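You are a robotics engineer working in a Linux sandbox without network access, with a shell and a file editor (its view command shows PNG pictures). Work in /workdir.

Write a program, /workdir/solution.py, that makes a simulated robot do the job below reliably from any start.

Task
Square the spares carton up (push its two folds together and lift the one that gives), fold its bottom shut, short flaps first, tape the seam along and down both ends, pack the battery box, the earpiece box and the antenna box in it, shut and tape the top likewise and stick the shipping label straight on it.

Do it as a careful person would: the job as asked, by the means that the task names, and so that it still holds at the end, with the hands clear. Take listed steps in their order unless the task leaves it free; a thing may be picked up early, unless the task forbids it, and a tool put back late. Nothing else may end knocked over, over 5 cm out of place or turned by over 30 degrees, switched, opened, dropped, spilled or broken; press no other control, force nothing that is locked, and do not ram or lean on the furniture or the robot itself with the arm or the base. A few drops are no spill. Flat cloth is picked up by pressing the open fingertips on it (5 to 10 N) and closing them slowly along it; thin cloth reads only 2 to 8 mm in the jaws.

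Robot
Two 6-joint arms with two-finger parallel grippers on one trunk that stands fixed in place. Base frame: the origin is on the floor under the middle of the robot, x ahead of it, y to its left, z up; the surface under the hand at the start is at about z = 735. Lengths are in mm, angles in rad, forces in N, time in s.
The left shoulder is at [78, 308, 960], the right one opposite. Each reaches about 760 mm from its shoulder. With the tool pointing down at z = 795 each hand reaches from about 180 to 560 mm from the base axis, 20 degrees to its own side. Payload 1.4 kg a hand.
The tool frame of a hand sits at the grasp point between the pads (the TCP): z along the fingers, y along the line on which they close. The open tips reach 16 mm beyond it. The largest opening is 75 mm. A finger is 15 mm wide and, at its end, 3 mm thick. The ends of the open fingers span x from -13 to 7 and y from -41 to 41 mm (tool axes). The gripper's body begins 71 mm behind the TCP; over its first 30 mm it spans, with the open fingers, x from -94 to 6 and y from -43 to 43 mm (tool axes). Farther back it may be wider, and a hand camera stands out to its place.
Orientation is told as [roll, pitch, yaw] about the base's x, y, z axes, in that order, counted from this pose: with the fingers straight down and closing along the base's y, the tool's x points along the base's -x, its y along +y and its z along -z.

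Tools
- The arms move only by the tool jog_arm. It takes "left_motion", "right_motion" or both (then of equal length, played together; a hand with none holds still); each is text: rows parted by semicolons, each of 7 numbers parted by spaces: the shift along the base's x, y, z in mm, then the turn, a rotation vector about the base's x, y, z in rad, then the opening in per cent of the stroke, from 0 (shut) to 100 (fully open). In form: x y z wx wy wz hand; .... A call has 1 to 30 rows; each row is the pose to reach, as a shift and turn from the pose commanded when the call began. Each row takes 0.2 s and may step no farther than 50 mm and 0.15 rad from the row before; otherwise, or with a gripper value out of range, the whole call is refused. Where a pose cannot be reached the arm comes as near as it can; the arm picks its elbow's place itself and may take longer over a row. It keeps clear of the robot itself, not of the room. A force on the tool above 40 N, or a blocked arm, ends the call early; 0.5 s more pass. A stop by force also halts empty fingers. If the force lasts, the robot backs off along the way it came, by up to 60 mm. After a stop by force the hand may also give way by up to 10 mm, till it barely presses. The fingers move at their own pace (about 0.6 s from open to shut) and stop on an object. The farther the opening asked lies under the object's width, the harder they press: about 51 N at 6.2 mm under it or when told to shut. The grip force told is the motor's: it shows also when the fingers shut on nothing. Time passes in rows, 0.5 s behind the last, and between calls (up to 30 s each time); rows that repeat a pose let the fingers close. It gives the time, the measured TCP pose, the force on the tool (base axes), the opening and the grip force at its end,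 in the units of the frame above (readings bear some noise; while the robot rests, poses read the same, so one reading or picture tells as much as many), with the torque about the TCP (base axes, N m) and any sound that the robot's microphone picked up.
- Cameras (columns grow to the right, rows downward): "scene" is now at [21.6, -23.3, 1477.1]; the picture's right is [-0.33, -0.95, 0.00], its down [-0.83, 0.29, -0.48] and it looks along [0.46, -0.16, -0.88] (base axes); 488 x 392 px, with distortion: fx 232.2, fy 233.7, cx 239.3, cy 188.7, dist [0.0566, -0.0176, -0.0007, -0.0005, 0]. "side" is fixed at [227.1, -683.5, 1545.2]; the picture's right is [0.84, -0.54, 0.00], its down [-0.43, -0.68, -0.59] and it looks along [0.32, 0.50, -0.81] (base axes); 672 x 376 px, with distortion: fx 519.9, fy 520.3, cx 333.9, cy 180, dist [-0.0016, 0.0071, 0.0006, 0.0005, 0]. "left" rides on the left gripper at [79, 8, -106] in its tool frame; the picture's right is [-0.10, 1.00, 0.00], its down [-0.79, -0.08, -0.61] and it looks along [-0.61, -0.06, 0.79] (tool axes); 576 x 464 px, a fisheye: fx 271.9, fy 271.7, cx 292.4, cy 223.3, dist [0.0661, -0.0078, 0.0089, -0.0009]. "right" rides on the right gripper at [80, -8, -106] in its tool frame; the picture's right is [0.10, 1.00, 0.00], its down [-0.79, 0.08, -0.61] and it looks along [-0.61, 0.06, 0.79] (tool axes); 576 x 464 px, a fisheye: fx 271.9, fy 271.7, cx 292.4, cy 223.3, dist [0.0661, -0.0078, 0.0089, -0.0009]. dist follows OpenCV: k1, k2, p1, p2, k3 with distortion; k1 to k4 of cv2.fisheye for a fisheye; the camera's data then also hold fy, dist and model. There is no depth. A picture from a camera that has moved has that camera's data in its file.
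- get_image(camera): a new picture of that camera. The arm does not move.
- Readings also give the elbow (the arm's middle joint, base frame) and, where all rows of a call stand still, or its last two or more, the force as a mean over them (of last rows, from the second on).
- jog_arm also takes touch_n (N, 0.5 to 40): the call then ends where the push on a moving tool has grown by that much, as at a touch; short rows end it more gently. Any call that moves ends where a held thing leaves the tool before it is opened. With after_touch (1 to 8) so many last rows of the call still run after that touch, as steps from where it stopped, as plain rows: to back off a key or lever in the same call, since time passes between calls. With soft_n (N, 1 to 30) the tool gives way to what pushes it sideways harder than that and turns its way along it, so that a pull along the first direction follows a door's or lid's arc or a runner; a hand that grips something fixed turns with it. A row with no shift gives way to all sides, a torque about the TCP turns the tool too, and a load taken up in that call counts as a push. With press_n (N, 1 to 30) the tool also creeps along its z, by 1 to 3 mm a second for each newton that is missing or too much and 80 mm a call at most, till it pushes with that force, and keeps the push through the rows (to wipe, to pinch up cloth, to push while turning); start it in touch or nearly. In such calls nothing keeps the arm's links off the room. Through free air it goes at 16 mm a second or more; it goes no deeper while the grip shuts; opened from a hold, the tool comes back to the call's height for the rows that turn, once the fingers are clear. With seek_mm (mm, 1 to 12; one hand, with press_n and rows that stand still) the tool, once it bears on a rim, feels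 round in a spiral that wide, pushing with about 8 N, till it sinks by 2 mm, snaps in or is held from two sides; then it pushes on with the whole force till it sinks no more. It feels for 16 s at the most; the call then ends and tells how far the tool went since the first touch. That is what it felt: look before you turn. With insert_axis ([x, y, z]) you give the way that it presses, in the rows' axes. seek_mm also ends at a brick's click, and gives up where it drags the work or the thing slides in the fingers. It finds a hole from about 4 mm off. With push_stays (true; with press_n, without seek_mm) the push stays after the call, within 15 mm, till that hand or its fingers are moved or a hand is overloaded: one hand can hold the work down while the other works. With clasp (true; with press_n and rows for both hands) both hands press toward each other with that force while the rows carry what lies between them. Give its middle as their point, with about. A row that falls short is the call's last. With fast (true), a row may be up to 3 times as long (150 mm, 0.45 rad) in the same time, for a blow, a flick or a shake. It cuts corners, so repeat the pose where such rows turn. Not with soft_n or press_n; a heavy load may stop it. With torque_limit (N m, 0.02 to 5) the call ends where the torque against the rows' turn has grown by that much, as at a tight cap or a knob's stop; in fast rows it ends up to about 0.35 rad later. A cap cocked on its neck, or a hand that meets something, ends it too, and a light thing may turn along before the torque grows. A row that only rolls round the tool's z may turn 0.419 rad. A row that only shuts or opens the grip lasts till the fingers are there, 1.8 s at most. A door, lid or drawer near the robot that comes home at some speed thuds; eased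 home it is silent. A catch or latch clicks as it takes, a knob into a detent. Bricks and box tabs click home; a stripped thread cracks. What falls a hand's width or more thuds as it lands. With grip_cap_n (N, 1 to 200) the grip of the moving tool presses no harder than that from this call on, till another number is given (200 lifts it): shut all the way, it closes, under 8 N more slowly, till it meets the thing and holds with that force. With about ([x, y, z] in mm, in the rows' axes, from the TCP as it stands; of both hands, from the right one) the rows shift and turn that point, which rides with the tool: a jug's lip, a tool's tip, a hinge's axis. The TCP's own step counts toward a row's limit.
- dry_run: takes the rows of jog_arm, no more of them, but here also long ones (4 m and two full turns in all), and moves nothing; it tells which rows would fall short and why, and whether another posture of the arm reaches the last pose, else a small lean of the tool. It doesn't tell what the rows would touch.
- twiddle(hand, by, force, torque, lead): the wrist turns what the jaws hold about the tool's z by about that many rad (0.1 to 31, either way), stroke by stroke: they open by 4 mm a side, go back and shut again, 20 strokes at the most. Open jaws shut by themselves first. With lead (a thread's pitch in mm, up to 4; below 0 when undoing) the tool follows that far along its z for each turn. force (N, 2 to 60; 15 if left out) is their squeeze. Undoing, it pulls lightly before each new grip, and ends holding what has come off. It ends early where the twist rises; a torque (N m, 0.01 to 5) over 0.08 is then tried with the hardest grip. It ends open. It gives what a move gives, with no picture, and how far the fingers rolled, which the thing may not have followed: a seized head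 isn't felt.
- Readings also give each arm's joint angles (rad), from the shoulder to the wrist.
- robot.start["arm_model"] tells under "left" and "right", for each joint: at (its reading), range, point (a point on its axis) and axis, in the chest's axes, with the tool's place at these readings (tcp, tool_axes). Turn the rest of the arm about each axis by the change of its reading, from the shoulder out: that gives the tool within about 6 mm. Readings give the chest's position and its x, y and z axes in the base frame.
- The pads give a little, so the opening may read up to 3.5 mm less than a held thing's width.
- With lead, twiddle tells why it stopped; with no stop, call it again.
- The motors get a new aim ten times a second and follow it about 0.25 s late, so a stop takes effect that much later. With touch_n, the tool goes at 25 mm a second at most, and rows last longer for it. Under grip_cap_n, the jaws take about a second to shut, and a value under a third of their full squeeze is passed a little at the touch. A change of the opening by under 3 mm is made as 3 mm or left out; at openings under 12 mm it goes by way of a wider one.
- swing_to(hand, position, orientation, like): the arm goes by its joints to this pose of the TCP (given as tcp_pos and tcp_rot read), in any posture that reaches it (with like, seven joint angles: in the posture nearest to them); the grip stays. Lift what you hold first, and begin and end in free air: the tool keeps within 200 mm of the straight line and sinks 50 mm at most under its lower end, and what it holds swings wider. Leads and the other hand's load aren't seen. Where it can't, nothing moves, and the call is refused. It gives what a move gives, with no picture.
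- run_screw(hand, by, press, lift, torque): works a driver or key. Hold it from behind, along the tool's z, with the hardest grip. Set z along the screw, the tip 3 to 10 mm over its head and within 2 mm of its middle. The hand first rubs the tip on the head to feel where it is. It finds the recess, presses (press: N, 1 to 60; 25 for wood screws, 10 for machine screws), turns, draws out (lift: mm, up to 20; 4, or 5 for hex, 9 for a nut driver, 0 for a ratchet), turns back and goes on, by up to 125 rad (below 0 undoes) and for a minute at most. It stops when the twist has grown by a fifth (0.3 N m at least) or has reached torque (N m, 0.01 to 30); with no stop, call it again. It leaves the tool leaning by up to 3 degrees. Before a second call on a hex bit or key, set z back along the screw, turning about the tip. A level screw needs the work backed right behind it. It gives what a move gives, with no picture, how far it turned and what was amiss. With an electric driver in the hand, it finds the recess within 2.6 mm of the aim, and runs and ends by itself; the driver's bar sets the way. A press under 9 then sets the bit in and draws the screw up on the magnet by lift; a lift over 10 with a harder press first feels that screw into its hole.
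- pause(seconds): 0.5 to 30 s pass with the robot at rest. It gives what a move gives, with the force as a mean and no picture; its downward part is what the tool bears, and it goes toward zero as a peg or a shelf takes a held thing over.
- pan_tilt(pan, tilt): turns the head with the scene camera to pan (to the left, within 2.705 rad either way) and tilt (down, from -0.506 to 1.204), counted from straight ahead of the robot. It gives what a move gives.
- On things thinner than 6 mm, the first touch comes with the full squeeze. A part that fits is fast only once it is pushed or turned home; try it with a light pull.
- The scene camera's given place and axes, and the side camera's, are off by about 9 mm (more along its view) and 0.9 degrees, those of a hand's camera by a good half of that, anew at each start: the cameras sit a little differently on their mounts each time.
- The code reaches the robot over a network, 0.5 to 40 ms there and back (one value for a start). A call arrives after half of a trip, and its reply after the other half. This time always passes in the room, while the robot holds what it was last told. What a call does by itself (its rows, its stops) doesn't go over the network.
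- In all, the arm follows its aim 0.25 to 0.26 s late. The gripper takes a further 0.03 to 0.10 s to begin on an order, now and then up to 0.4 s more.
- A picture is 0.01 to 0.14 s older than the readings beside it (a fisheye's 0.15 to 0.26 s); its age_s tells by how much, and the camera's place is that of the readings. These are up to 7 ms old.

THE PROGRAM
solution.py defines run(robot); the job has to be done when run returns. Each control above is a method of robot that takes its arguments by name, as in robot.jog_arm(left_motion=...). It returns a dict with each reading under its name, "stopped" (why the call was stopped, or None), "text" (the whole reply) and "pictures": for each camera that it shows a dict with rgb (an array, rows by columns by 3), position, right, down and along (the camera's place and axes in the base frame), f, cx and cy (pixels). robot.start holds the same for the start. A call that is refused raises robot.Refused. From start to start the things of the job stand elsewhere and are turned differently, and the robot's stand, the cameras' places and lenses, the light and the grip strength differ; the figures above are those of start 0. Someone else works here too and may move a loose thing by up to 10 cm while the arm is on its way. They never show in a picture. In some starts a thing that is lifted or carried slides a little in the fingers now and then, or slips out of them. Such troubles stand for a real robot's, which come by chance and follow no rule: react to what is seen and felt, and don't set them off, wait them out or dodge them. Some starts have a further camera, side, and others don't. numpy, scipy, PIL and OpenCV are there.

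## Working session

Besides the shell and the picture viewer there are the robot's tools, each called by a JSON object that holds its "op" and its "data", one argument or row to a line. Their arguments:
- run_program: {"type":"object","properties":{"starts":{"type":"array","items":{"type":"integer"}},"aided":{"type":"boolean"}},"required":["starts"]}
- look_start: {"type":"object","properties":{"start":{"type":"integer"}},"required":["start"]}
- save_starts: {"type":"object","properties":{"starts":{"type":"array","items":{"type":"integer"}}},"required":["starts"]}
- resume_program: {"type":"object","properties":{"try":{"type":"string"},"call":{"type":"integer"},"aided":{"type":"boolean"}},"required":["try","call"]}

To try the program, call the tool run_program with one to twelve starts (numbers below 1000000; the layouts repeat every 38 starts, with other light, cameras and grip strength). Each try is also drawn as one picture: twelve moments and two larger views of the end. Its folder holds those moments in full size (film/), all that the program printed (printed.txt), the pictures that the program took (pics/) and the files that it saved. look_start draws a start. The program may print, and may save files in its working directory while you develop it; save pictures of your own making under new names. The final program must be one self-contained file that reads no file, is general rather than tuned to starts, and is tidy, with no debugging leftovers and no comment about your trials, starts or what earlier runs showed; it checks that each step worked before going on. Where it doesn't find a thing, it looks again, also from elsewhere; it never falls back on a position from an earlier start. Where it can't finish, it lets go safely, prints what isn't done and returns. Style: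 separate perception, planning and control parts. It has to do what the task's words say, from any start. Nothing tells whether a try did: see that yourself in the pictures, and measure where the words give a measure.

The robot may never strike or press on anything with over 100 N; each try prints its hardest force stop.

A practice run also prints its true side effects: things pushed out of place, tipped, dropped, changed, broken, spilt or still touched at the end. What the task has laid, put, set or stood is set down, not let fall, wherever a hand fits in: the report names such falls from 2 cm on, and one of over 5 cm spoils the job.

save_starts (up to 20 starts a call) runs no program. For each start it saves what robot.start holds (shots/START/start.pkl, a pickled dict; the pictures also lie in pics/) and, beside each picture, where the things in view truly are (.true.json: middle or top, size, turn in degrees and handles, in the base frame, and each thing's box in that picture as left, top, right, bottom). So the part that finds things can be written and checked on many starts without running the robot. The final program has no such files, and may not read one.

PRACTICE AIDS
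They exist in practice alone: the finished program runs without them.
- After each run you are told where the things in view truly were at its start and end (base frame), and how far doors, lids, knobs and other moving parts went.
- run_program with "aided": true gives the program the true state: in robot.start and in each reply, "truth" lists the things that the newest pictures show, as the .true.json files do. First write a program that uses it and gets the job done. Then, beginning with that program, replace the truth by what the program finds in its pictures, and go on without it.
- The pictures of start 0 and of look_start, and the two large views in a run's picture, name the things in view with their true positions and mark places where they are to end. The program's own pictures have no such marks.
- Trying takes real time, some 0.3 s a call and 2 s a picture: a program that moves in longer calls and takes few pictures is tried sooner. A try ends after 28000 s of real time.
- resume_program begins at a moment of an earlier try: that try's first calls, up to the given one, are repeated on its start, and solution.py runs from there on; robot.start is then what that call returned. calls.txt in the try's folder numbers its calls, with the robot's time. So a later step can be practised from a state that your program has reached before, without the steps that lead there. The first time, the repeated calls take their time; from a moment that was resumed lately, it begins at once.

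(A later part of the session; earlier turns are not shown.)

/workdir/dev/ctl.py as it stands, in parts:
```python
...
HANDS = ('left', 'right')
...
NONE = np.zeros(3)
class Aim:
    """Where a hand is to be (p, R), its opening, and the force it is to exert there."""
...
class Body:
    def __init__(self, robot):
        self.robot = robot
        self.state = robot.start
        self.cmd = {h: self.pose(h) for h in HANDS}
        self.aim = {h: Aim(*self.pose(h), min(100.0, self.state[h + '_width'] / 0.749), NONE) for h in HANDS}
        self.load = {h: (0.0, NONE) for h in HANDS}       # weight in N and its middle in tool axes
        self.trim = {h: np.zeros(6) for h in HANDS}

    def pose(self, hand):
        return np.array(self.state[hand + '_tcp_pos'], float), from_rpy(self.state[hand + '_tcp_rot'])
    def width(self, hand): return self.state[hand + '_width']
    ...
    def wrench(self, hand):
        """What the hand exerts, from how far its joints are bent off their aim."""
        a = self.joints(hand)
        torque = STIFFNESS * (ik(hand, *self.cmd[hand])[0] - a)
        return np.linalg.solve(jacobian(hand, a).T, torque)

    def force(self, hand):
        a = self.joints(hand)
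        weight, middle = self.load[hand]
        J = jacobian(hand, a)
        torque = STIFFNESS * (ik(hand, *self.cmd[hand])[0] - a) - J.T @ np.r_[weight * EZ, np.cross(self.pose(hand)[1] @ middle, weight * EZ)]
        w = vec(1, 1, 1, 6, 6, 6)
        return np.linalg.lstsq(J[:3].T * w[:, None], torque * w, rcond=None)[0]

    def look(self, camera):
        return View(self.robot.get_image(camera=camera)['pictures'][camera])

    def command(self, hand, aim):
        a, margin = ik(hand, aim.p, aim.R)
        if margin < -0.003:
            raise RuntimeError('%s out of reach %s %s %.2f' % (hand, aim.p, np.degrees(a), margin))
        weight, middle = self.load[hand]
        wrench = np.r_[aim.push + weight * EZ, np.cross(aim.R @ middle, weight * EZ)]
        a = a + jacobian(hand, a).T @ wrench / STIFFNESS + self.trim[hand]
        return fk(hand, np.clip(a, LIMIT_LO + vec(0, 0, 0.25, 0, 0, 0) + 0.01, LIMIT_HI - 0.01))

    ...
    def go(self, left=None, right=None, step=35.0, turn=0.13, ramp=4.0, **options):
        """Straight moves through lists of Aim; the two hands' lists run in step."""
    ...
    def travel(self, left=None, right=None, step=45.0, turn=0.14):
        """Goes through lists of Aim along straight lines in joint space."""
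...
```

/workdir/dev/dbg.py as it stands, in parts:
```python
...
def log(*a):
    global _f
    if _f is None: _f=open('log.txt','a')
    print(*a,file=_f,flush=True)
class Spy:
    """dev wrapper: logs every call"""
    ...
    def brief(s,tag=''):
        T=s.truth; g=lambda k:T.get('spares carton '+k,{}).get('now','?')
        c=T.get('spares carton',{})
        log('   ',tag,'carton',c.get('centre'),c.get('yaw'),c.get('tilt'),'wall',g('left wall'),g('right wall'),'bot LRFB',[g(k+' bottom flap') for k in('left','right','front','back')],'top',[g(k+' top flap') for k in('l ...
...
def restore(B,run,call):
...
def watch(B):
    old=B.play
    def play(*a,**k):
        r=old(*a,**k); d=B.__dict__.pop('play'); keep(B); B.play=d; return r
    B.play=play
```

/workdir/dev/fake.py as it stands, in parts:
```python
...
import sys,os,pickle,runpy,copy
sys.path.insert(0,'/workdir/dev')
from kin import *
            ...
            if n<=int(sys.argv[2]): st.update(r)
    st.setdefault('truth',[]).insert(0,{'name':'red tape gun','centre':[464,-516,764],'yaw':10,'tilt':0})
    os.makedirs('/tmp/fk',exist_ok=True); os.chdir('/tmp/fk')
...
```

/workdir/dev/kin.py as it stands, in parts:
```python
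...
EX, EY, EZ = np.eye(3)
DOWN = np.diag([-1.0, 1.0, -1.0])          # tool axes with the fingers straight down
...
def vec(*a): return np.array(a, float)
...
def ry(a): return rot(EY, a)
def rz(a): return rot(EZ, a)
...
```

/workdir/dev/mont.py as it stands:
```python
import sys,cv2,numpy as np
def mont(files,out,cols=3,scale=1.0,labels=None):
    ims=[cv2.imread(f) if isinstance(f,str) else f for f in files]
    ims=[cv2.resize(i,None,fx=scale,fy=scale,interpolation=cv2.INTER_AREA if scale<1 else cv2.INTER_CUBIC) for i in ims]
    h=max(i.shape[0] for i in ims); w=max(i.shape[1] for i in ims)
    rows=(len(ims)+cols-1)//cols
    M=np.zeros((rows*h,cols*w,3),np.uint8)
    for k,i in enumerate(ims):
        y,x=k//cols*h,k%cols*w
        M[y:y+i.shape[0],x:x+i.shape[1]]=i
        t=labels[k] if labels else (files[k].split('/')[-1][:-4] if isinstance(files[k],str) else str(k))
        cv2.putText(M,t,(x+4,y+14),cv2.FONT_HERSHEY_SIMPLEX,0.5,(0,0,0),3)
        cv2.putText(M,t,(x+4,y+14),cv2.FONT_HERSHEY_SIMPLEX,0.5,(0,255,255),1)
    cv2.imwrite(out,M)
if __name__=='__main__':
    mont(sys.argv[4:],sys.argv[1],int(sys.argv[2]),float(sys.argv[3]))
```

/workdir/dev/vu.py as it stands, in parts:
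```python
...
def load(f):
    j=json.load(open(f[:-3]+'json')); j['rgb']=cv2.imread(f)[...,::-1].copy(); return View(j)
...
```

View /workdir/start0/pics/000_side.png

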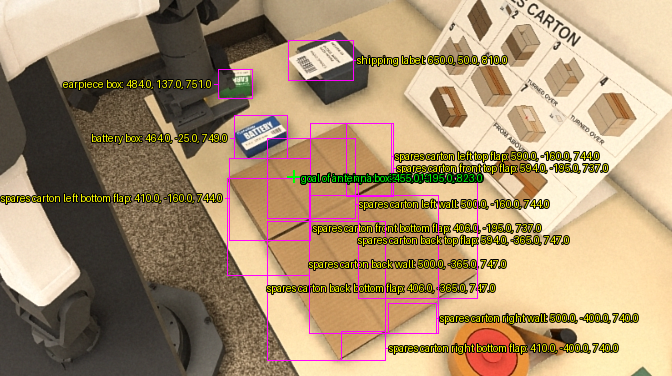

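```bash
cd /workdir; cat > solution.py <<'EOF'
import sys
sys.path.insert(0,'/workdir/dev')
from dbg import *
from ctl import *
GRASP_R=ry(-np.radians(45))@DOWN; GRASP_P=vec(-54,-17,-4); ROLLER=vec(140,-49.5,0)
def gun(roller,phi,heading=0.0,push=None,grip=None):
    s,c=np.sin(np.radians(phi)),np.cos(np.radians(phi))
    G=rz(heading)@np.column_stack([(s,0,-c),(c,0,s),(0,-1,0)])
    return Aim(roller+G@(GRASP_P-ROLLER),G@GRASP_R,grip,push)
def roller_now(B):
    p,R=B.pose('right'); G=R@GRASP_R.T
    return p+G@(ROLLER-GRASP_P), np.degrees(np.arctan2(G[0,0],-G[2,0]))
def run(robot):
    robot=Spy(robot); B=Body(robot); restore(B,'016',9); watch(B)
    B.load['right']=(5.4,GRASP_R.T@(vec(33,-5,0)-GRASP_P))
    def rep(tag):
        T=robot.truth['red tape gun']
        log(tag,'roller',*roller_now(B),'W',B.wrench('right'),'F',B.force('right'),'L',B.force('left'),{k:v for k,v in T.items() if k not in('name','size')})
    B.go(right=Aim(B.aim['right'].p+EZ*80))
    rep('up')
    B.travel(right=gun(vec(570,-270,830),45))
    rep('over')
    Rl=rz(-0.9)@ry(-0.5)@DOWN
    B.travel(left=Aim(vec(430,-130,850),Rl,0))
    B.go(left=[Aim(vec(430,-130,762)),Aim(push=-EZ*12)])
    B.look('left');B.look('side');B.look('scene')
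    B.go(right=gun(vec(570,-270,775),45),step=15); rep('near')
    B.look('left')
    B.go(right=gun(vec(570,-270,755),45),step=5); rep('touch')
    B.look('left')
    B.go(right=gun(vec(570,-270,745),45),step=5); rep('press')
    B.look('left')
    for x in(550,520,490,460):
        B.go(right=gun(vec(x,-270,745),45),step=8); rep(x); robot.brief()
    B.look('left');B.look('side')
    log(list(robot.truth))
EOF
python3 dev/fake.py 016 9; cat /tmp/fk/log.txt | cut -c1-150 | head -20
```

```text
fake ok
restore err 0.0
#10 t10   R [ 417 -539  951] F[-2  0 -7] w0.0  {'taken': ''}
up roller [ 613.7 -532.6  964.2] 92.45868114161915 W [   8.7  -10.5    7.2 1967.9 2258.4 1551.3] F [ 0.2 -0.7 -3.3] L [-0. -0. -0.] {'centre': [444.0,
#11 t13   R [ 444 -255 1000] F[-2  0 -7] w0.0  {'taken': ''}
over roller [ 576.1 -231.9  855.9] 52.16161515281363 W [   27.1   -33.1    26.  -6838.1  8303.6 14122. ] F [-3.1 -3.  -9. ] L [-0. -0. -0.] {'centre':
#12 t16   L [ 430 -130  850] F[0 0 0] w0.0  {'taken': ''}
#13 t18   L [393 -87 702] F[0 0 0] w0.0  {'taken': ''}
#14 pic left
#15 pic side
#16 pic scene
#17 t19   R [ 446 -256  944] F[-2  0 -7] w0.0  {'taken': ''}
near roller [ 577.9 -232.5  799.7] 52.0735855642667 W [   16.3   -23.7    22.4 -5911.4  6465.2 10083.4] F [-3.1 -2.9 -9.1] L [-0.  0.  0.] {'centre': 
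#18 pic left
#19 t20   R [ 447 -256  923] F[-2  0 -7] w0.0  {'taken': ''}
touch roller [ 578.5 -232.7  779.2] 52.035302600676275 W [   12.7   -20.8    22.4 -5803.   5959.4  8806.1] F [-3.  -2.9 -9.1] L [-0.  0.  0.] {'centre
#20 pic left
#21 t21   R [ 447 -256  913] F[-2  0 -7] w0.0  {'taken': ''}
press roller [ 578.7 -232.8  768.9] 52.012992631137934 W [   10.9   -19.4    22.6 -5781.2  5731.5  8199.7] F [-3.  -2.9 -9.1] L [-0.  0.  0.] {'centre
#22 pic left
#23 t22   R [ 427 -256  912] F[-2  0 -7] w0.0  {'taken': ''}
```

{"op": "resume_program", "data": {
  "try": "016_start14",
  "call": 9,
  "aided": true
}}

```text
start 14: the program ran to its end; ended at 27 s after 19 calls; force stops 0; side effects: ship carton left is still touched; ship gun is still touched; picture: runs/017_start14/film.png
truly, at the start (base frame, mm): spares carton middle [450.0, -95.0, 737.0], turned -90.0 degrees; battery box middle [361.0, 78.0, 749.0], turned -26.0 degrees; spares carton inside top [405.0, -95.0, 823.0], turned -90.0 degrees; earpiece box middle [301.0, 179.0, 751.0], turned 46.0 degrees; antenna box middle [401.0, 253.0, 748.0], turned -83.0 degrees; shipping label middle [600.0, 150.0, 810.0], turned -90.0 degrees; spares carton front bottom flap middle [356.0, -95.0, 737.0], turned to 0.0 degrees (shut 90.0, open 0.0); spares carton left bottom flap middle [360.0, -60.0, 744.0], turned to 0.0 degrees (shut 90.0, open 0.0); spares carton back bottom flap middle [356.0, -265.0, 747.0], turned to 0.0 degrees (shut 90.0, open 0.0); spares carton left wall middle [450.0, -60.0, 744.0], turned to 2.0 degrees (shut 90.0, open 0.0); spares carton right bottom flap middle [360.0, -300.0, 740.0], turned to -0.0 degrees (shut 90.0, open 0.0); spares carton back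 wall middle [450.0, -265.0, 747.0], turned to 178.0 degrees (shut 90.0, open 0.0); spares carton right wall middle [450.0, -300.0, 740.0], turned to 2.0 degrees (shut 90.0, open 0.0); label feeder middle [626.0, 150.0, 772.0], turned -90.0 degrees; spares carton left top flap middle [540.0, -60.0, 744.0], turned to 0.0 degrees (shut 90.0, open 0.0); spares carton front top flap middle [544.0, -95.0, 737.0], turned to 0.0 degrees (shut 90.0, open 0.0)
truly, at the end (base frame, mm): battery box middle [361.0, 78.0, 749.0], turned -26.0 degrees; spares carton inside top [405.0, -95.0, 823.0], turned -90.0 degrees; earpiece box middle [301.0, 179.0, 751.0], turned 46.0 degrees; antenna box middle [401.0, 253.0, 748.0], turned -83.0 degrees; shipping label middle [600.0, 150.0, 810.0], turned -90.0 degrees; spares carton left wall middle [450.0, -60.0, 744.0], turned to 2.0 degrees (shut 90.0, open 0.0); red tape gun middle [407.0, -268.0, 892.0], turned -2.0 degrees; spares carton front bottom flap middle [356.0, -95.0, 737.0], turned to 0.0 degrees (shut 90.0, open 0.0); spares carton left bottom flap middle [360.0, -60.0, 744.0], turned to 0.0 degrees (shut 90.0, open 0.0); spares carton front top flap middle [544.0, -95.0, 737.0], turned to 0.0 degrees (shut 90.0, open 0.0); spares carton left top flap middle [540.0, -60.0, 744.0], turned to 0.0 degrees (shut 90.0, open 0.0); spares carton back wall middle [450.0, -265.0, 747.0], turned to 178.0 degrees (shut 90.0, open 0.0); spares carton back bottom flap middle [356.0, -265.0, 747.0], turned to 0.0 degrees (shut 90.0, open 0.0); spares carton right wall middle [450.0, -300.0, 740.0], turned to 2.0 degrees (shut 90.0, open 0.0); spares carton right bottom flap middle [360.0, -300.0, 740.0], turned to -0.0 degrees (shut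 90.0, open 0.0); spares carton back top flap middle [544.0, -265.0, 746.0], turned to 0.4 degrees (shut 90.0, open 0.0)
truly, parts that move: spares carton front bottom flap turns from 90 (shut) to 0 (open) degrees: 0 at the start, 0 to 0 on the way, 0 at the end; spares carton left bottom flap turns from 90 (shut) to 0 (open) degrees: 0 at the start, 0 to 0 on the way, 0 at the end; spares carton back bottom flap turns from 90 (shut) to 0 (open) degrees: 0 at the start, 0 to 0 on the way, 0 at the end; spares carton left wall turns from 90 (shut) to 0 (open) degrees: 2 at the start, 2 to 2 on the way, 2 at the end; spares carton right bottom flap turns from 90 (shut) to 0 (open) degrees: -0 at the start, -0 to -0 on the way, -0 at the end; spares carton back wall turns from 90 (shut) to 0 (open) degrees: 178 at the start, 178 to 178 on the way, 178 at the end; spares carton right wall turns from 90 (shut) to 0 (open) degrees: 2 at the start, 2 to 2 on the way, 2 at the end; spares carton left top flap turns from 90 (shut) to 0 (open) degrees: 0 at the start, 0 to 0 on the way, 0 at the end
```

```bash
cd /workdir; cat runs/017_start14/log.txt | cut -c1-330; ls runs/017_start14/pics | grep png | tr '\n' ' '; python3 dev/mont.py v/a.png 3 0.9 $(ls runs/017_start14/pics/*.png | grep -v 000_ | tail -9)
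```

```text
restore err 0.2999999999999545
#10 t10   R [ 420 -545  947] F[-2  2 -5] w21.9  
up roller [ 616.9 -541.4  957.4] 91.8528466748012 W [  -1.9    2.1    4.2 -218.8 -680.7 -278.3] F [-1.3  0.  -0.9] L [-0. -0. -0.] {'centre': [466.0, -510.0, 947.0], 'yaw': 11.0, 'tilt': 2, 'foot_top_z': [912.0, 982.0], 'handles': [[378.0, -544.0, 943.0]]}
#11 t14   R [ 457 -266  997] F[ 3 -3 -3] w21.9  
over roller [ 576.3 -267.5  841. ] 46.922078053034596 W [   0.6    0.2    4.    36.3 -266.3   30.7] F [-0.1  0.4 -1.5] L [-0. -0. -0.] {'centre': [509.0, -273.0, 964.0], 'yaw': -5.0, 'tilt': 86, 'foot_top_z': [810.0, 1119.0], 'handles': [[431.0, -267.0, 1018.0]]}
#12 t16   L [ 431 -129  853] F[-8  8  0] w0.0  
#13 t18   L [ 428 -128  763] F[-4  4 12] w0.0  
#14 pic left
#15 pic side
#16 pic scene
#17 t19   R [ 457 -266  945] F[-1  0 -3] w21.9  
near roller [ 576.9 -268.1  788.9] 47.17977416263478 W [  3.9  -1.7   2.6 274.8  79.1 945.7] F [ 0.2  0.9 -1.9] L [  0.7  -0.9 -13.1] {'centre': [509.0, -273.0, 912.0], 'yaw': -6.0, 'tilt': 86, 'foot_top_z': [758.0, 1066.0], 'handles': [[431.0, -267.0, 966.0]]}
#18 pic left
#19 t21   R [ 459 -266  927] F[ 0 -1 -1] w21.9  
touch roller [ 580.4 -268.1  772.4] 47.73518024245411 W [  3.1  -1.8   1.4 463.  -99.1 781. ] F [-0.4  0.6 -2.1] L [  0.7  -0.9 -13.1] {'centre': [512.0, -273.0, 895.0], 'yaw': -6.0, 'tilt': 86, 'foot_top_z': [742.0, 1049.0], 'handles': [[433.0, -267.0, 948.0]]}
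#20 pic left
#21 t22   R [ 461 -266  923] F[ 0  0 -2] w21.9  
press roller [ 587.6 -266.9  772. ] 49.42472942472167 W [   1.9   -0.7    0.3  443.1 -199.   428.4] F [-0.8  0.9 -3.5] L [  0.7  -0.9 -13.1] {'centre': [515.0, -272.0, 893.0], 'yaw': -5.0, 'tilt': 87, 'foot_top_z': [742.0, 1044.0], 'handles': [[435.0, -267.0, 943.0]]}
#22 pic left
#23 t23   R [ 443 -264  921] F[ 2 -1 -3] w21.9  
550 roller [ 571.6 -262.3  772.3] 50.31481616998712 W [  -2.7    0.2    3.5 -182.2 -197.6 -442.6] F [-2.6 -1.1 -3.7] L [  0.7  -0.9 -13.1] {'centre': [497.0, -267.0, 892.0], 'yaw': -3.0, 'tilt': 87, 'foot_top_z': [742.0, 1042.0], 'handles': [[416.0, -264.0, 941.0]]}
     carton [450.0, -95.0, 737.0] -90.0 0 wall 2.0 2.0 bot LRFB [0.0, -0.0, 0.0, 0.0] top [0.0, -0.0, 0.0, 0.4]
#24 t24   R [ 413 -264  921] F[ 2 -2 -3] w21.9  
520 roller [ 542.4 -262.4  772.2] 50.50569885599314 W [  -0.2   -4.8    3.8 -189.1  526.8 1139.4] F [-4.3 -2.  -3.6] L [  0.7  -0.9 -13.1] {'centre': [468.0, -267.0, 892.0], 'yaw': -3.0, 'tilt': 87, 'foot_top_z': [742.0, 1042.0], 'handles': [[386.0, -264.0, 941.0]]}
     carton [450.0, -95.0, 737.0] -90.0 0 wall 2.0 2.0 bot LRFB [0.0, -0.0, 0.0, 0.0] top [0.0, -0.0, 0.0, 0.4]
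#25 t26   R [ 382 -266  921] F[ 2 -1 -4] w21.9  
490 roller [ 510.  -263.8  771.6] 50.14614700317927 W [  0.5  -1.3   1.7 106.9  59.2 409.4] F [-1.9  0.1 -4.1] L [  0.7  -0.9 -13.1] {'centre': [436.0, -269.0, 893.0], 'yaw': -3.0, 'tilt': 88, 'foot_top_z': [743.0, 1042.0], 'handles': [[355.0, -265.0, 942.0]]}
     carton [450.0, -95.0, 737.0] -90.0 0 wall 2.0 2.0 bot LRFB [0.0, -0.0, 0.0, 0.0] top [0.0, -0.0, 0.0, 0.4]
#26 t27   R [ 354 -265  920] F[ 3 -3 -4] w21.9  
460 roller [ 481.8 -262.9  770.4] 50.193705327012786 W [  -3.1    0.8    3.2 -211.  -287.3 -689.8] F [-3.2 -1.2 -3.7] L [  0.7  -0.9 -13.1] {'centre': [407.0, -268.0, 892.0], 'yaw': -2.0, 'tilt': 88, 'foot_top_z': [743.0, 1042.0], 'handles': [[326.0, -265.0, 942.0]]}
     carton [450.0, -95.0, 737.0] -90.0 0 wall 2.0 2.0 bot LRFB [0.0, -0.0, 0.0, 0.0] top [0.0, -0.0, 0.0, 0.4]
#27 pic left
#28 pic side
['spares carton', 'battery box', 'spares carton inside', 'earpiece box', 'antenna box', 'shipping label', 'spares carton front bottom flap', 'spares carton left bottom flap', 'spares carton back bottom flap', 'spares carton left wall', 'spares carton right bottom flap', 'spares carton back wall', 'spares carton right wall', 'lab
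017_left.png 018_side.png 019_scene.png 021_left.png 023_left.png 025_left.png 031_left.png 032_side.png 
```

View /workdir/v/a.png

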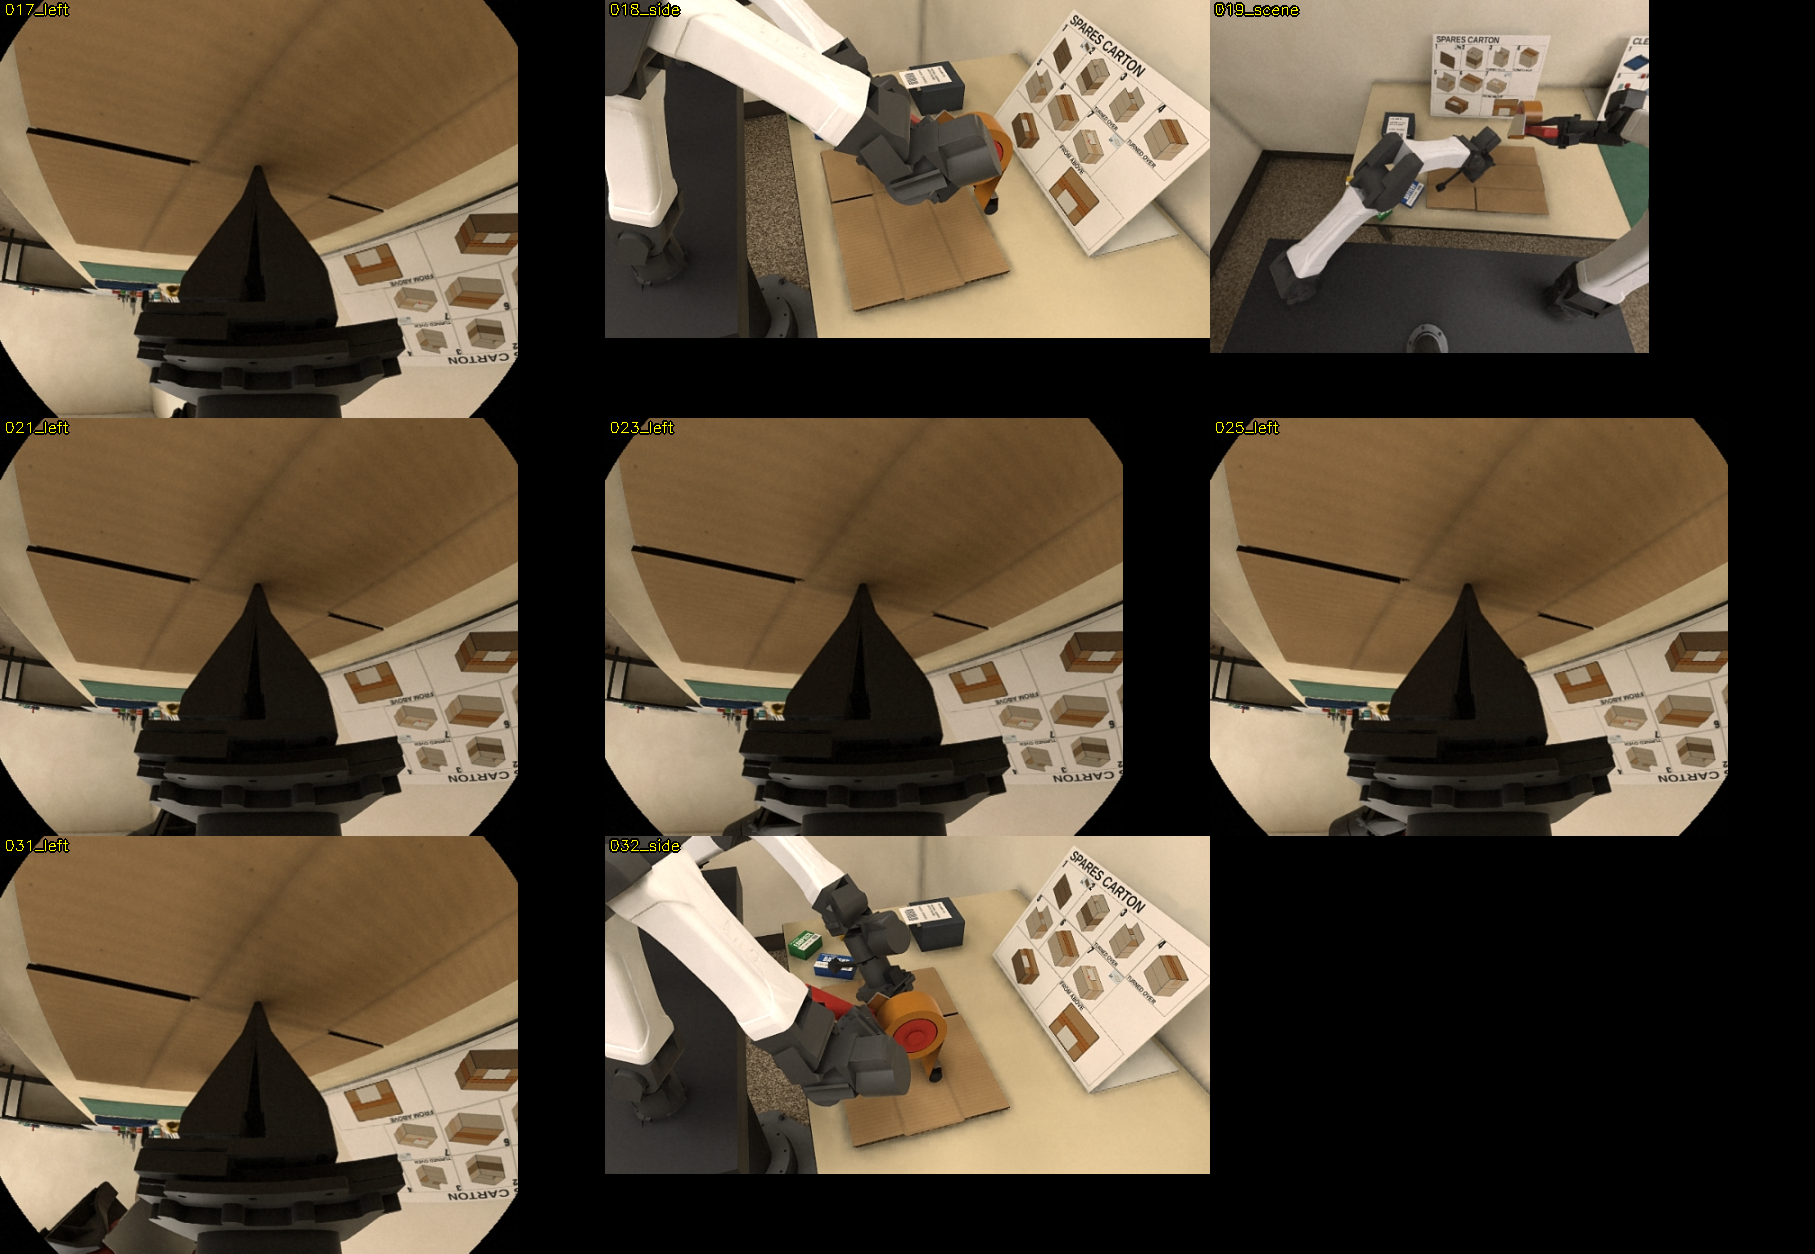

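```bash
cd /workdir; cat > dev/crop.py <<'EOF'
import sys,cv2,glob
sys.path.insert(0,'/workdir/dev')
from mont import mont
# crop.py out cols scale x0,y0,x1,y1 files...
b=[int(x) for x in sys.argv[4].split(',')]
fs=sys.argv[5:]
mont([cv2.imread(f)[b[1]:b[3],b[0]:b[2]] for f in fs],sys.argv[1],int(sys.argv[2]),float(sys.argv[3]),[f.split('/')[-1][:-4] for f in fs])
EOF
python3 dev/crop.py v/a.png 2 3 290,140,470,320 runs/017_start14/pics/018_side.png runs/017_start14/pics/032_side.png
```

```text
(no output)
```

View /workdir/v/a.png

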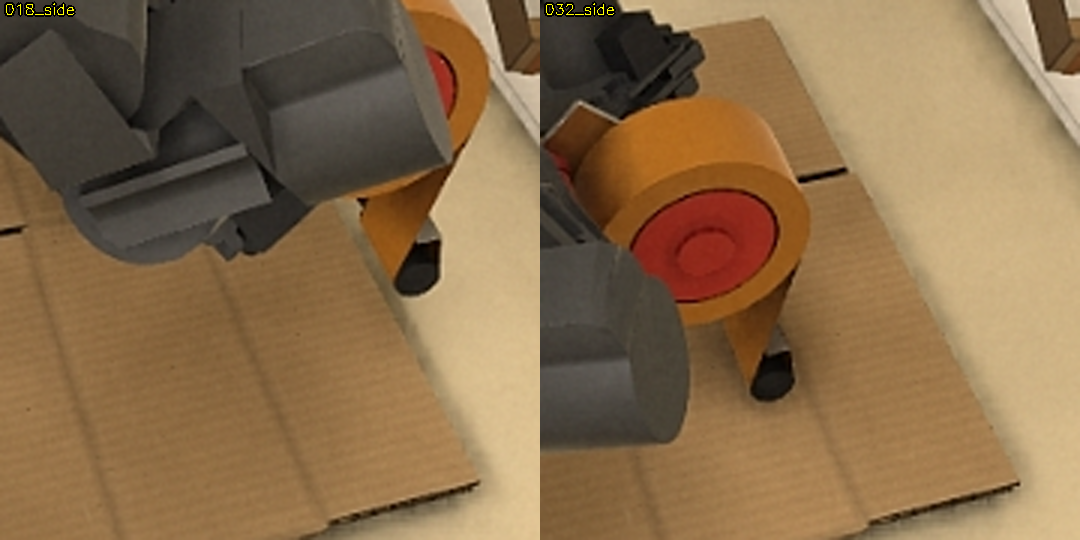

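```bash
cd /workdir; ls v; for d in runs/00[3-7]*; do echo $d $(ls $d/pics | grep png | grep -v 000_ | tr '\n' ' '); done; grep -h -i "tape" start0/pics/*.json shots/*/pics/*.true.json | grep -o '"name": "[^"]*"' | sort | uniq -c | sort -rn | head -40
```

```text
a.png
b.png
runs/003_start23 003_right.png 005_scene.png
runs/004_start23 002_right.png 005_right.png 007_right.png 010_right.png 013_right.png 015_right.png 017_right.png
runs/005_start23 018_right.png 025_right.png 031_right.png 037_right.png 042_right.png 048_right.png
runs/006_start4 004_left.png 005_right.png 006_side.png 017_left.png 018_right.png 020_side.png
runs/007_start4 005_left.png 006_right.png 007_side.png 018_left.png 019_right.png 020_side.png
     16 "name": "spares carton"
     16 "name": "spares carton left wall"
     16 "name": "spares carton left top flap"
     16 "name": "spares carton left bottom flap"
     16 "name": "spares carton inside"
     16 "name": "spares carton front top flap"
     16 "name": "spares carton front bottom flap"
     16 "name": "spares carton back wall"
     16 "name": "spares carton back top flap"
     16 "name": "spares carton back bottom flap"
     16 "name": "shipping label"
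     16 "name": "red tape gun"
     16 "name": "earpiece box"
     16 "name": "battery box"
     16 "name": "antenna box"
      8 "name": "leaflet"
      4 "name": "label feeder"
```

```bash
cd /workdir; python3 dev/mont.py v/a.png 3 0.9 runs/004_start23/pics/0{05,07,10,13,15,17}_right.png
```

```text
(no output)
```

View /workdir/v/a.png

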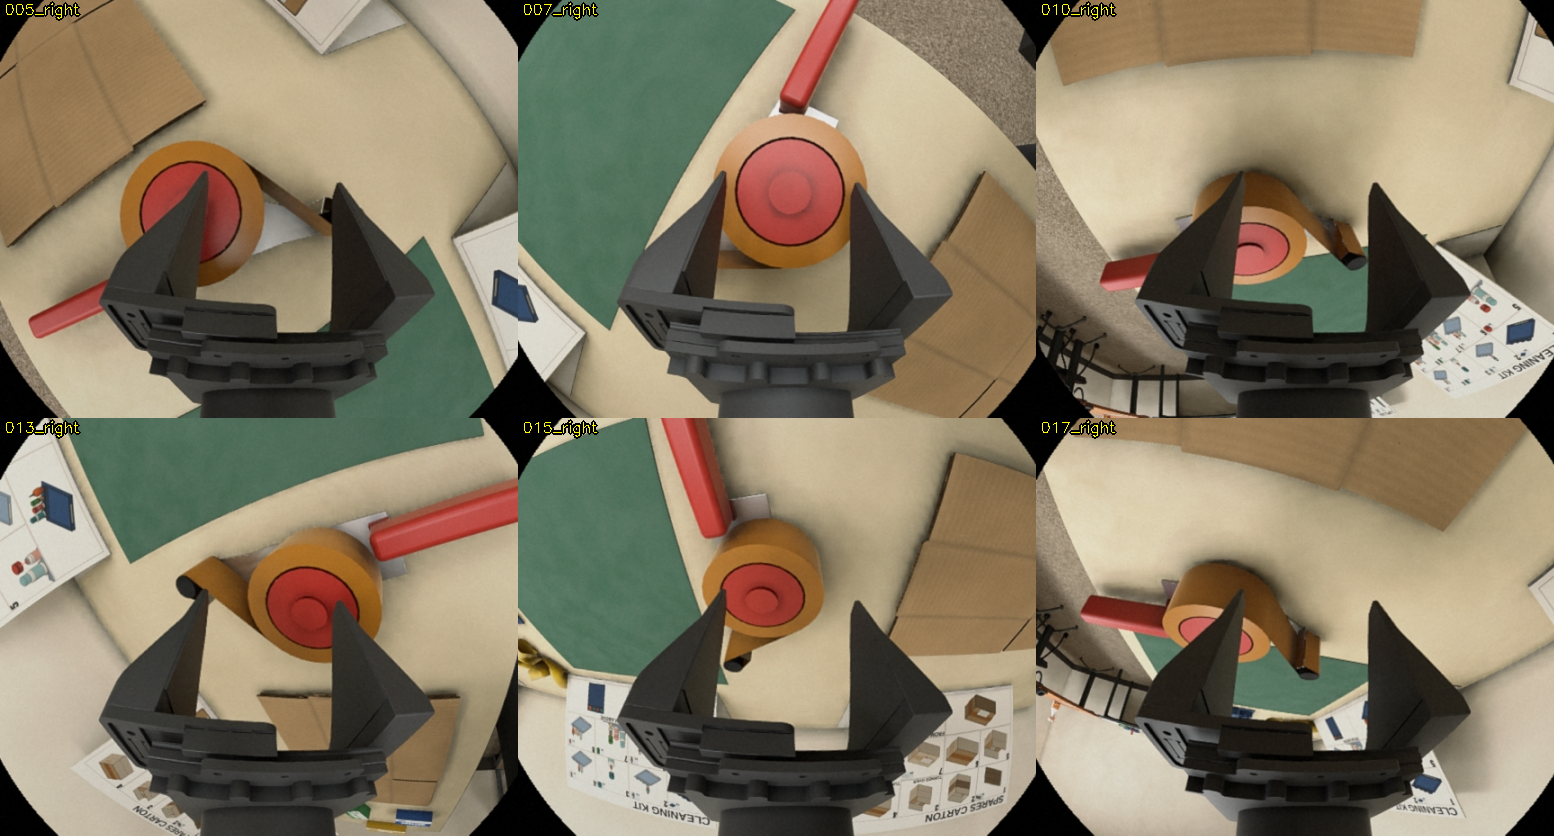

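```bash
cd /workdir; python3 - <<'EOF'
import sys; sys.path.insert(0,'dev')
from vu import *
d='runs/004_start23/pics/'
ims=[cv2.imread(d+'010_right.png')[210:320,280:390],cv2.imread(d+'017_right.png')[190:300,230:340],cv2.imread(d+'013_right.png')[130:240,180:290],cv2.imread(d+'015_right.png')[190:300,200:310]]
d='runs/005_start23/pics/'
mont(ims,'v/a.png',4,3.5)
mont([d+f+'_right.png' for f in('018','025','031','037','042','048')],'v/b.png',3,0.7)
EOF
```

```text
(no output)
```

View /workdir/v/a.png

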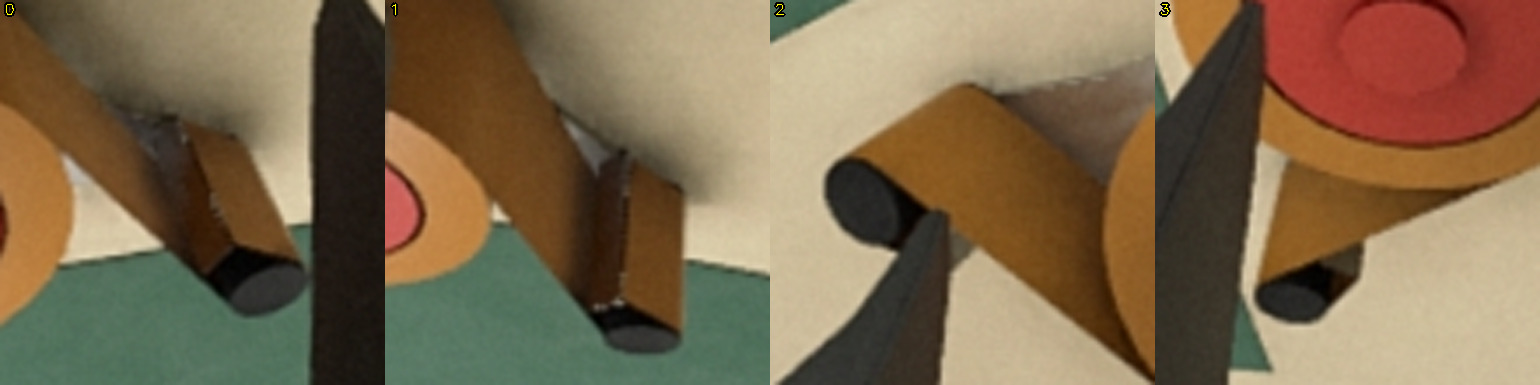

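View /workdir/v/b.png

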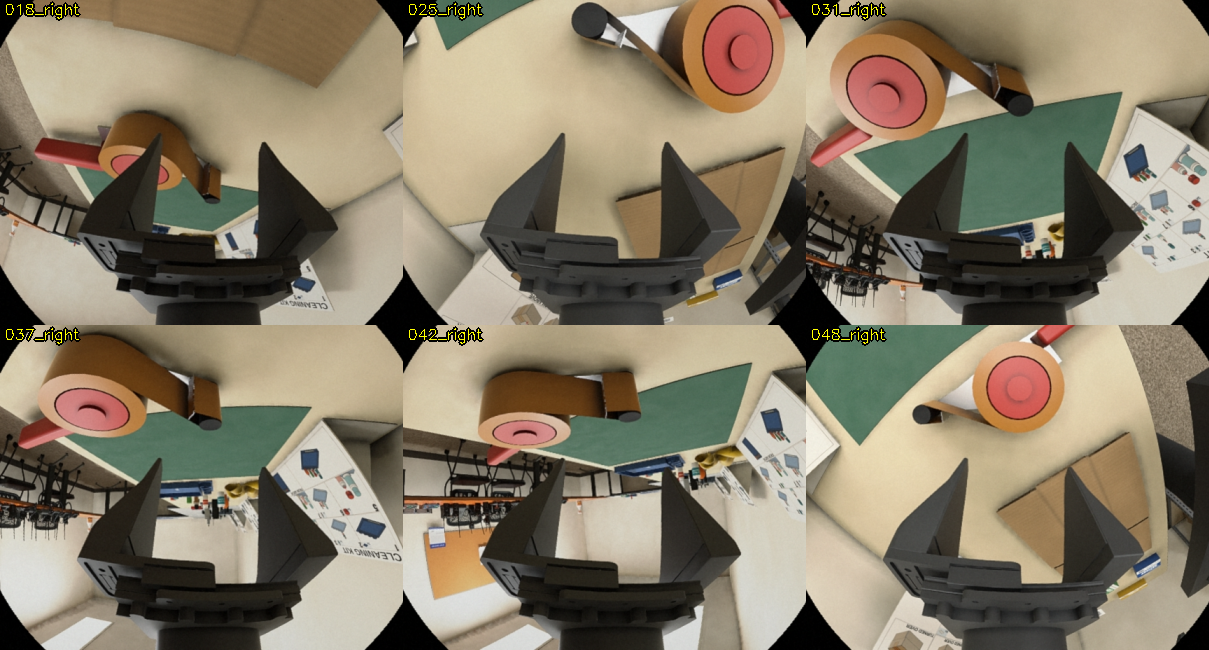

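```bash
cd /workdir; python3 - <<'EOF'
s=open('dev/ctl.py').read()
s=s.replace("        self.trim = {h: np.zeros(6) for h in HANDS}\n","        self.trim = {h: np.zeros(6) for h in HANDS}\n        self.point = {h: NONE for h in HANDS}             # where the push acts, in tool axes\n")
s=s.replace("np.cross(aim.R @ middle, weight * EZ)]\n        a = a +","np.cross(aim.R @ middle, weight * EZ) + np.cross(aim.R @ self.point[hand], aim.push)]\n        a = a +")
s=s.replace("""        return np.linalg.lstsq(J[:3].T * w[:, None], torque * w, rcond=None)[0]""","""        at = J[:3] + np.cross(J[3:].T, self.pose(hand)[1] @ self.point[hand]).T
        return np.linalg.lstsq(at.T * w[:, None], torque * w, rcond=None)[0]""")
open('dev/ctl.py','w').write(s)
EOF
cat > dev/gunx.py <<'EOF'
from dbg import *
from ctl import *
GRASP_R=ry(-np.radians(45))@DOWN; GRASP_P=vec(-54,-17,-4); ROLLER=vec(140,-49.5,0)
def gun(roller,phi,heading=0.0,push=None,grip=None):
    s,c=np.sin(np.radians(phi)),np.cos(np.radians(phi))
    G=rz(heading)@np.column_stack([(s,0,-c),(c,0,s),(0,-1,0)])
    return Aim(roller+G@(GRASP_P-ROLLER),G@GRASP_R,grip,push)
def roller_now(B):
    p,R=B.pose('right'); G=R@GRASP_R.T
    return p+G@(ROLLER-GRASP_P), round(np.degrees(np.arctan2(G[0,0],-G[2,0])),1)
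def roller_true(T):
    d=vec(*T['handles'][0])-vec(*T['centre']); phi=np.arctan2(-d[0],d[2])-np.arctan2(17,93)
    s,c=np.sin(phi),np.cos(phi)
    return vec(*T['centre'])+140*vec(s,0,-c)-49.5*vec(c,0,s),round(np.degrees(phi),1),T['yaw'],T['tilt']
EOF
cat > solution.py <<'EOF'
import sys
sys.path.insert(0,'/workdir/dev')
from gunx import *
def run(robot):
    robot=Spy(robot); B=Body(robot); restore(B,'017',17); watch(B)
    B.load['right']=(5.4,GRASP_R.T@(vec(33,-5,0)-GRASP_P))
    B.point['right']=GRASP_R.T@(ROLLER-GRASP_P)
    def rep(tag):
        T=robot.truth['red tape gun']
        log(tag,'roller',*roller_now(B),'F',B.force('right'),'true',*roller_true(T),'w',B.width('right'),B.state['text'][-0:0])
    B.go(right=gun(vec(575,-270,775),25),step=15); rep('near')
    x=575
    for f in(3,6,9,13):
        B.go(right=gun(vec(x,-270,765),25,push=-EZ*f),step=5,ramp=1); rep('press %d'%f)
        x-=35
        B.go(right=gun(vec(x,-270,765),25,push=-EZ*f),step=7); rep('roll')
        B.look('side');B.look('scene')
    log(B.state['text'])
EOF
python3 dev/fake.py 017 17
```

```text
fake ok
```

{"op": "resume_program", "data": {
  "try": "017_start14",
  "call": 17,
  "aided": true
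}}

```text
start 14: the program ran to its end; ended at 33 s after 17 calls; force stops 0; side effects: ship carton left is still touched; ship gun is still touched; picture: runs/018_start14/film.png
truly, at the start (base frame, mm): spares carton middle [450.0, -95.0, 737.0], turned -90.0 degrees; battery box middle [361.0, 78.0, 749.0], turned -26.0 degrees; spares carton inside top [405.0, -95.0, 823.0], turned -90.0 degrees; earpiece box middle [301.0, 179.0, 751.0], turned 46.0 degrees; antenna box middle [401.0, 253.0, 748.0], turned -83.0 degrees; shipping label middle [600.0, 150.0, 810.0], turned -90.0 degrees; spares carton front bottom flap middle [356.0, -95.0, 737.0], turned to 0.0 degrees (shut 90.0, open 0.0); spares carton left bottom flap middle [360.0, -60.0, 744.0], turned to 0.0 degrees (shut 90.0, open 0.0); spares carton back bottom flap middle [356.0, -265.0, 747.0], turned to 0.0 degrees (shut 90.0, open 0.0); spares carton left wall middle [450.0, -60.0, 744.0], turned to 2.0 degrees (shut 90.0, open 0.0); spares carton right bottom flap middle [360.0, -300.0, 740.0], turned to -0.0 degrees (shut 90.0, open 0.0); spares carton back wall middle [450.0, -265.0, 747.0], turned to 178.0 degrees (shut 90.0, open 0.0); spares carton right wall middle [450.0, -300.0, 740.0], turned to 2.0 degrees (shut 90.0, open 0.0); label feeder middle [626.0, 150.0, 772.0], turned -90.0 degrees; spares carton left top flap middle [540.0, -60.0, 744.0], turned to 0.0 degrees (shut 90.0, open 0.0); spares carton front top flap middle [544.0, -95.0, 737.0], turned to 0.0 degrees (shut 90.0, open 0.0)
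truly, at the end (base frame, mm): spares carton middle [450.0, -95.0, 737.0], turned -90.0 degrees; battery box middle [361.0, 78.0, 749.0], turned -26.0 degrees; spares carton inside top [405.0, -95.0, 823.0], turned -90.0 degrees; earpiece box middle [301.0, 179.0, 751.0], turned 46.0 degrees; antenna box middle [401.0, 253.0, 748.0], turned -83.0 degrees; shipping label middle [600.0, 150.0, 810.0], turned -90.0 degrees; spares carton left wall middle [450.0, -60.0, 744.0], turned to 2.0 degrees (shut 90.0, open 0.0); red tape gun middle [424.0, -272.0, 910.0], turned -10.0 degrees; spares carton front bottom flap middle [356.0, -95.0, 737.0], turned to 0.0 degrees (shut 90.0, open 0.0); spares carton left bottom flap middle [360.0, -60.0, 744.0], turned to 0.0 degrees (shut 90.0, open 0.0); spares carton front top flap middle [544.0, -95.0, 737.0], turned to 0.0 degrees (shut 90.0, open 0.0); spares carton left top flap middle [540.0, -60.0, 744.0], turned to 0.0 degrees (shut 90.0, open 0.0); spares carton back wall middle [450.0, -265.0, 747.0], turned to 178.0 degrees (shut 90.0, open 0.0); spares carton back bottom flap middle [356.0, -265.0, 747.0], turned to 0.0 degrees (shut 90.0, open 0.0); spares carton right wall middle [450.0, -300.0, 740.0], turned to 2.0 degrees (shut 90.0, open 0.0); spares carton back top flap middle [544.0, -265.0, 746.0], turned to 0.4 degrees (shut 90.0, open 0.0)
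truly, parts that move: spares carton front bottom flap turns from 90 (shut) to 0 (open) degrees: 0 at the start, 0 to 0 on the way, 0 at the end; spares carton left bottom flap turns from 90 (shut) to 0 (open) degrees: 0 at the start, 0 to 0 on the way, 0 at the end; spares carton back bottom flap turns from 90 (shut) to 0 (open) degrees: 0 at the start, 0 to 0 on the way, 0 at the end; spares carton left wall turns from 90 (shut) to 0 (open) degrees: 2 at the start, 2 to 2 on the way, 2 at the end; spares carton right bottom flap turns from 90 (shut) to 0 (open) degrees: -0 at the start, -0 to -0 on the way, -0 at the end; spares carton back wall turns from 90 (shut) to 0 (open) degrees: 178 at the start, 178 to 178 on the way, 178 at the end; spares carton right wall turns from 90 (shut) to 0 (open) degrees: 2 at the start, 2 to 2 on the way, 2 at the end; spares carton left top flap turns from 90 (shut) to 0 (open) degrees: 0 at the start, 0 to 0 on the way, 0 at the end
```

```bash
cd /workdir; cat runs/018_start14/log.txt | grep -v pic | cut -c1-230 | head -40;  python3 dev/crop.py v/a.png 4 2.2 290,120,470,320 $(ls runs/018_start14/pics/*side.png | tail -4)
```

```text
restore err 0.20000000000001705
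#18 t21   R [ 523 -264  976] F[-5  2 -5] w21.9  
near roller [ 582.1 -264.3  788.3] 27.0 F [-0.   0.2 -2.1] true [ 576.8 -270.   782.2] 25.2 -8.0 87 w 21.9 
#19 t22   R [ 522 -266  957] F[ 4 -3  0] w21.9  
press 3 roller [ 574.6 -270.8  767.6] 25.1 F [ 0.2  0.5 -3.7] true [ 568.1 -272.   761.8] 23.0 -12.0 85 w 21.9 
#20 t24   R [ 490 -266  956] F[ 4 -2 -1] w21.9  
roll roller [ 545.7 -268.7  767.6] 25.9 F [-0.5 -0.3 -2.9] true [ 539.7 -270.   762. ] 24.0 -10.0 86 w 21.9 
#23 t25   R [ 489 -266  955] F[ 5 -3  1] w21.9  
press 6 roller [ 544.2 -269.9  766.5] 25.8 F [-0.5 -0.2 -5.8] true [ 538.7 -270.   762. ] 24.0 -10.0 86 w 21.9 
#24 t27   R [ 455 -266  955] F[ 4 -3  0] w21.9  
roll roller [ 509.7 -270.8  766.2] 25.7 F [-0.4 -0.1 -5.8] true [ 503.3 -271.   762.9] 23.8 -10.0 86 w 21.9 
#27 t28   R [ 454 -266  954] F[ 5 -2  2] w21.9  
press 9 roller [ 508.6 -270.7  764.4] 25.5 F [-0.5 -0.3 -8.2] true [ 504.6 -271.   763. ] 24.3 -10.0 86 w 21.9 
#28 t29   R [ 420 -267  953] F[3 0 3] w21.9  
roll roller [ 474.9 -272.7  764.1] 25.7 F [-0.7 -0.2 -8. ] true [ 470.6 -270.   763. ] 24.3 -10.0 85 w 21.9 
#31 t31   R [ 419 -267  951] F[ 2 -1  6] w21.9  
press 13 roller [ 473.5 -274.5  762.1] 25.5 F [ -0.6  -0.2 -11.7] true [ 471.5 -270.   763.1] 24.7 -10.0 85 w 21.9 
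#32 t32   R [ 385 -268  950] F[ 4 -3  6] w21.9  
roll roller [ 440.6 -277.   761.8] 26.0 F [ -0.7  -0.1 -11.5] true [ 439.1 -272.   762.3] 25.3 -10.0 85 w 21.9 
t: 32.5
left_tcp_pos: [428.6, -128.2, 763.1]
left_tcp_rot: [0.002, -0.485, -0.9]
left_wrist_force: [-0.9, 1.0, 11.3]
left_torque: [-0.08, -0.11, -0.02]
left_width: 0.0
left_grip_force: 37.0
left_joint angles: [0.859, 1.093, 0.0, 1.063, 0.499, 1.552, -0.038]
left_elbow: [226.0, 108.0, 1081.1]
right_tcp_pos: [384.6, -268.2, 950.2]
right_tcp_rot: [0.59, 0.663, -1.159]
right_wrist_force: [4.1, -2.8, 6.5]
right_torque: [-0.03, -0.48, -0.02]
right_width: 21.9
right_grip_force: 52.6
right_joint angles: [-0.38, 0.23, 0.0, 2.037, 0.833, 0.714, 1.007]
right_elbow: [135.1, -330.0, 1216.9]
right joints allow a turn about the tool's z of: [0.873, -3.316]
chest position: [-0.3, 0.1, 960.0]
chest axes: [[1.0, 0.0, 0.0002], [0.0, 1.0, -0.0001], [-0.0002, 0.0001, 1.0]]
head pan, tilt: [0.056, 1.037]
```

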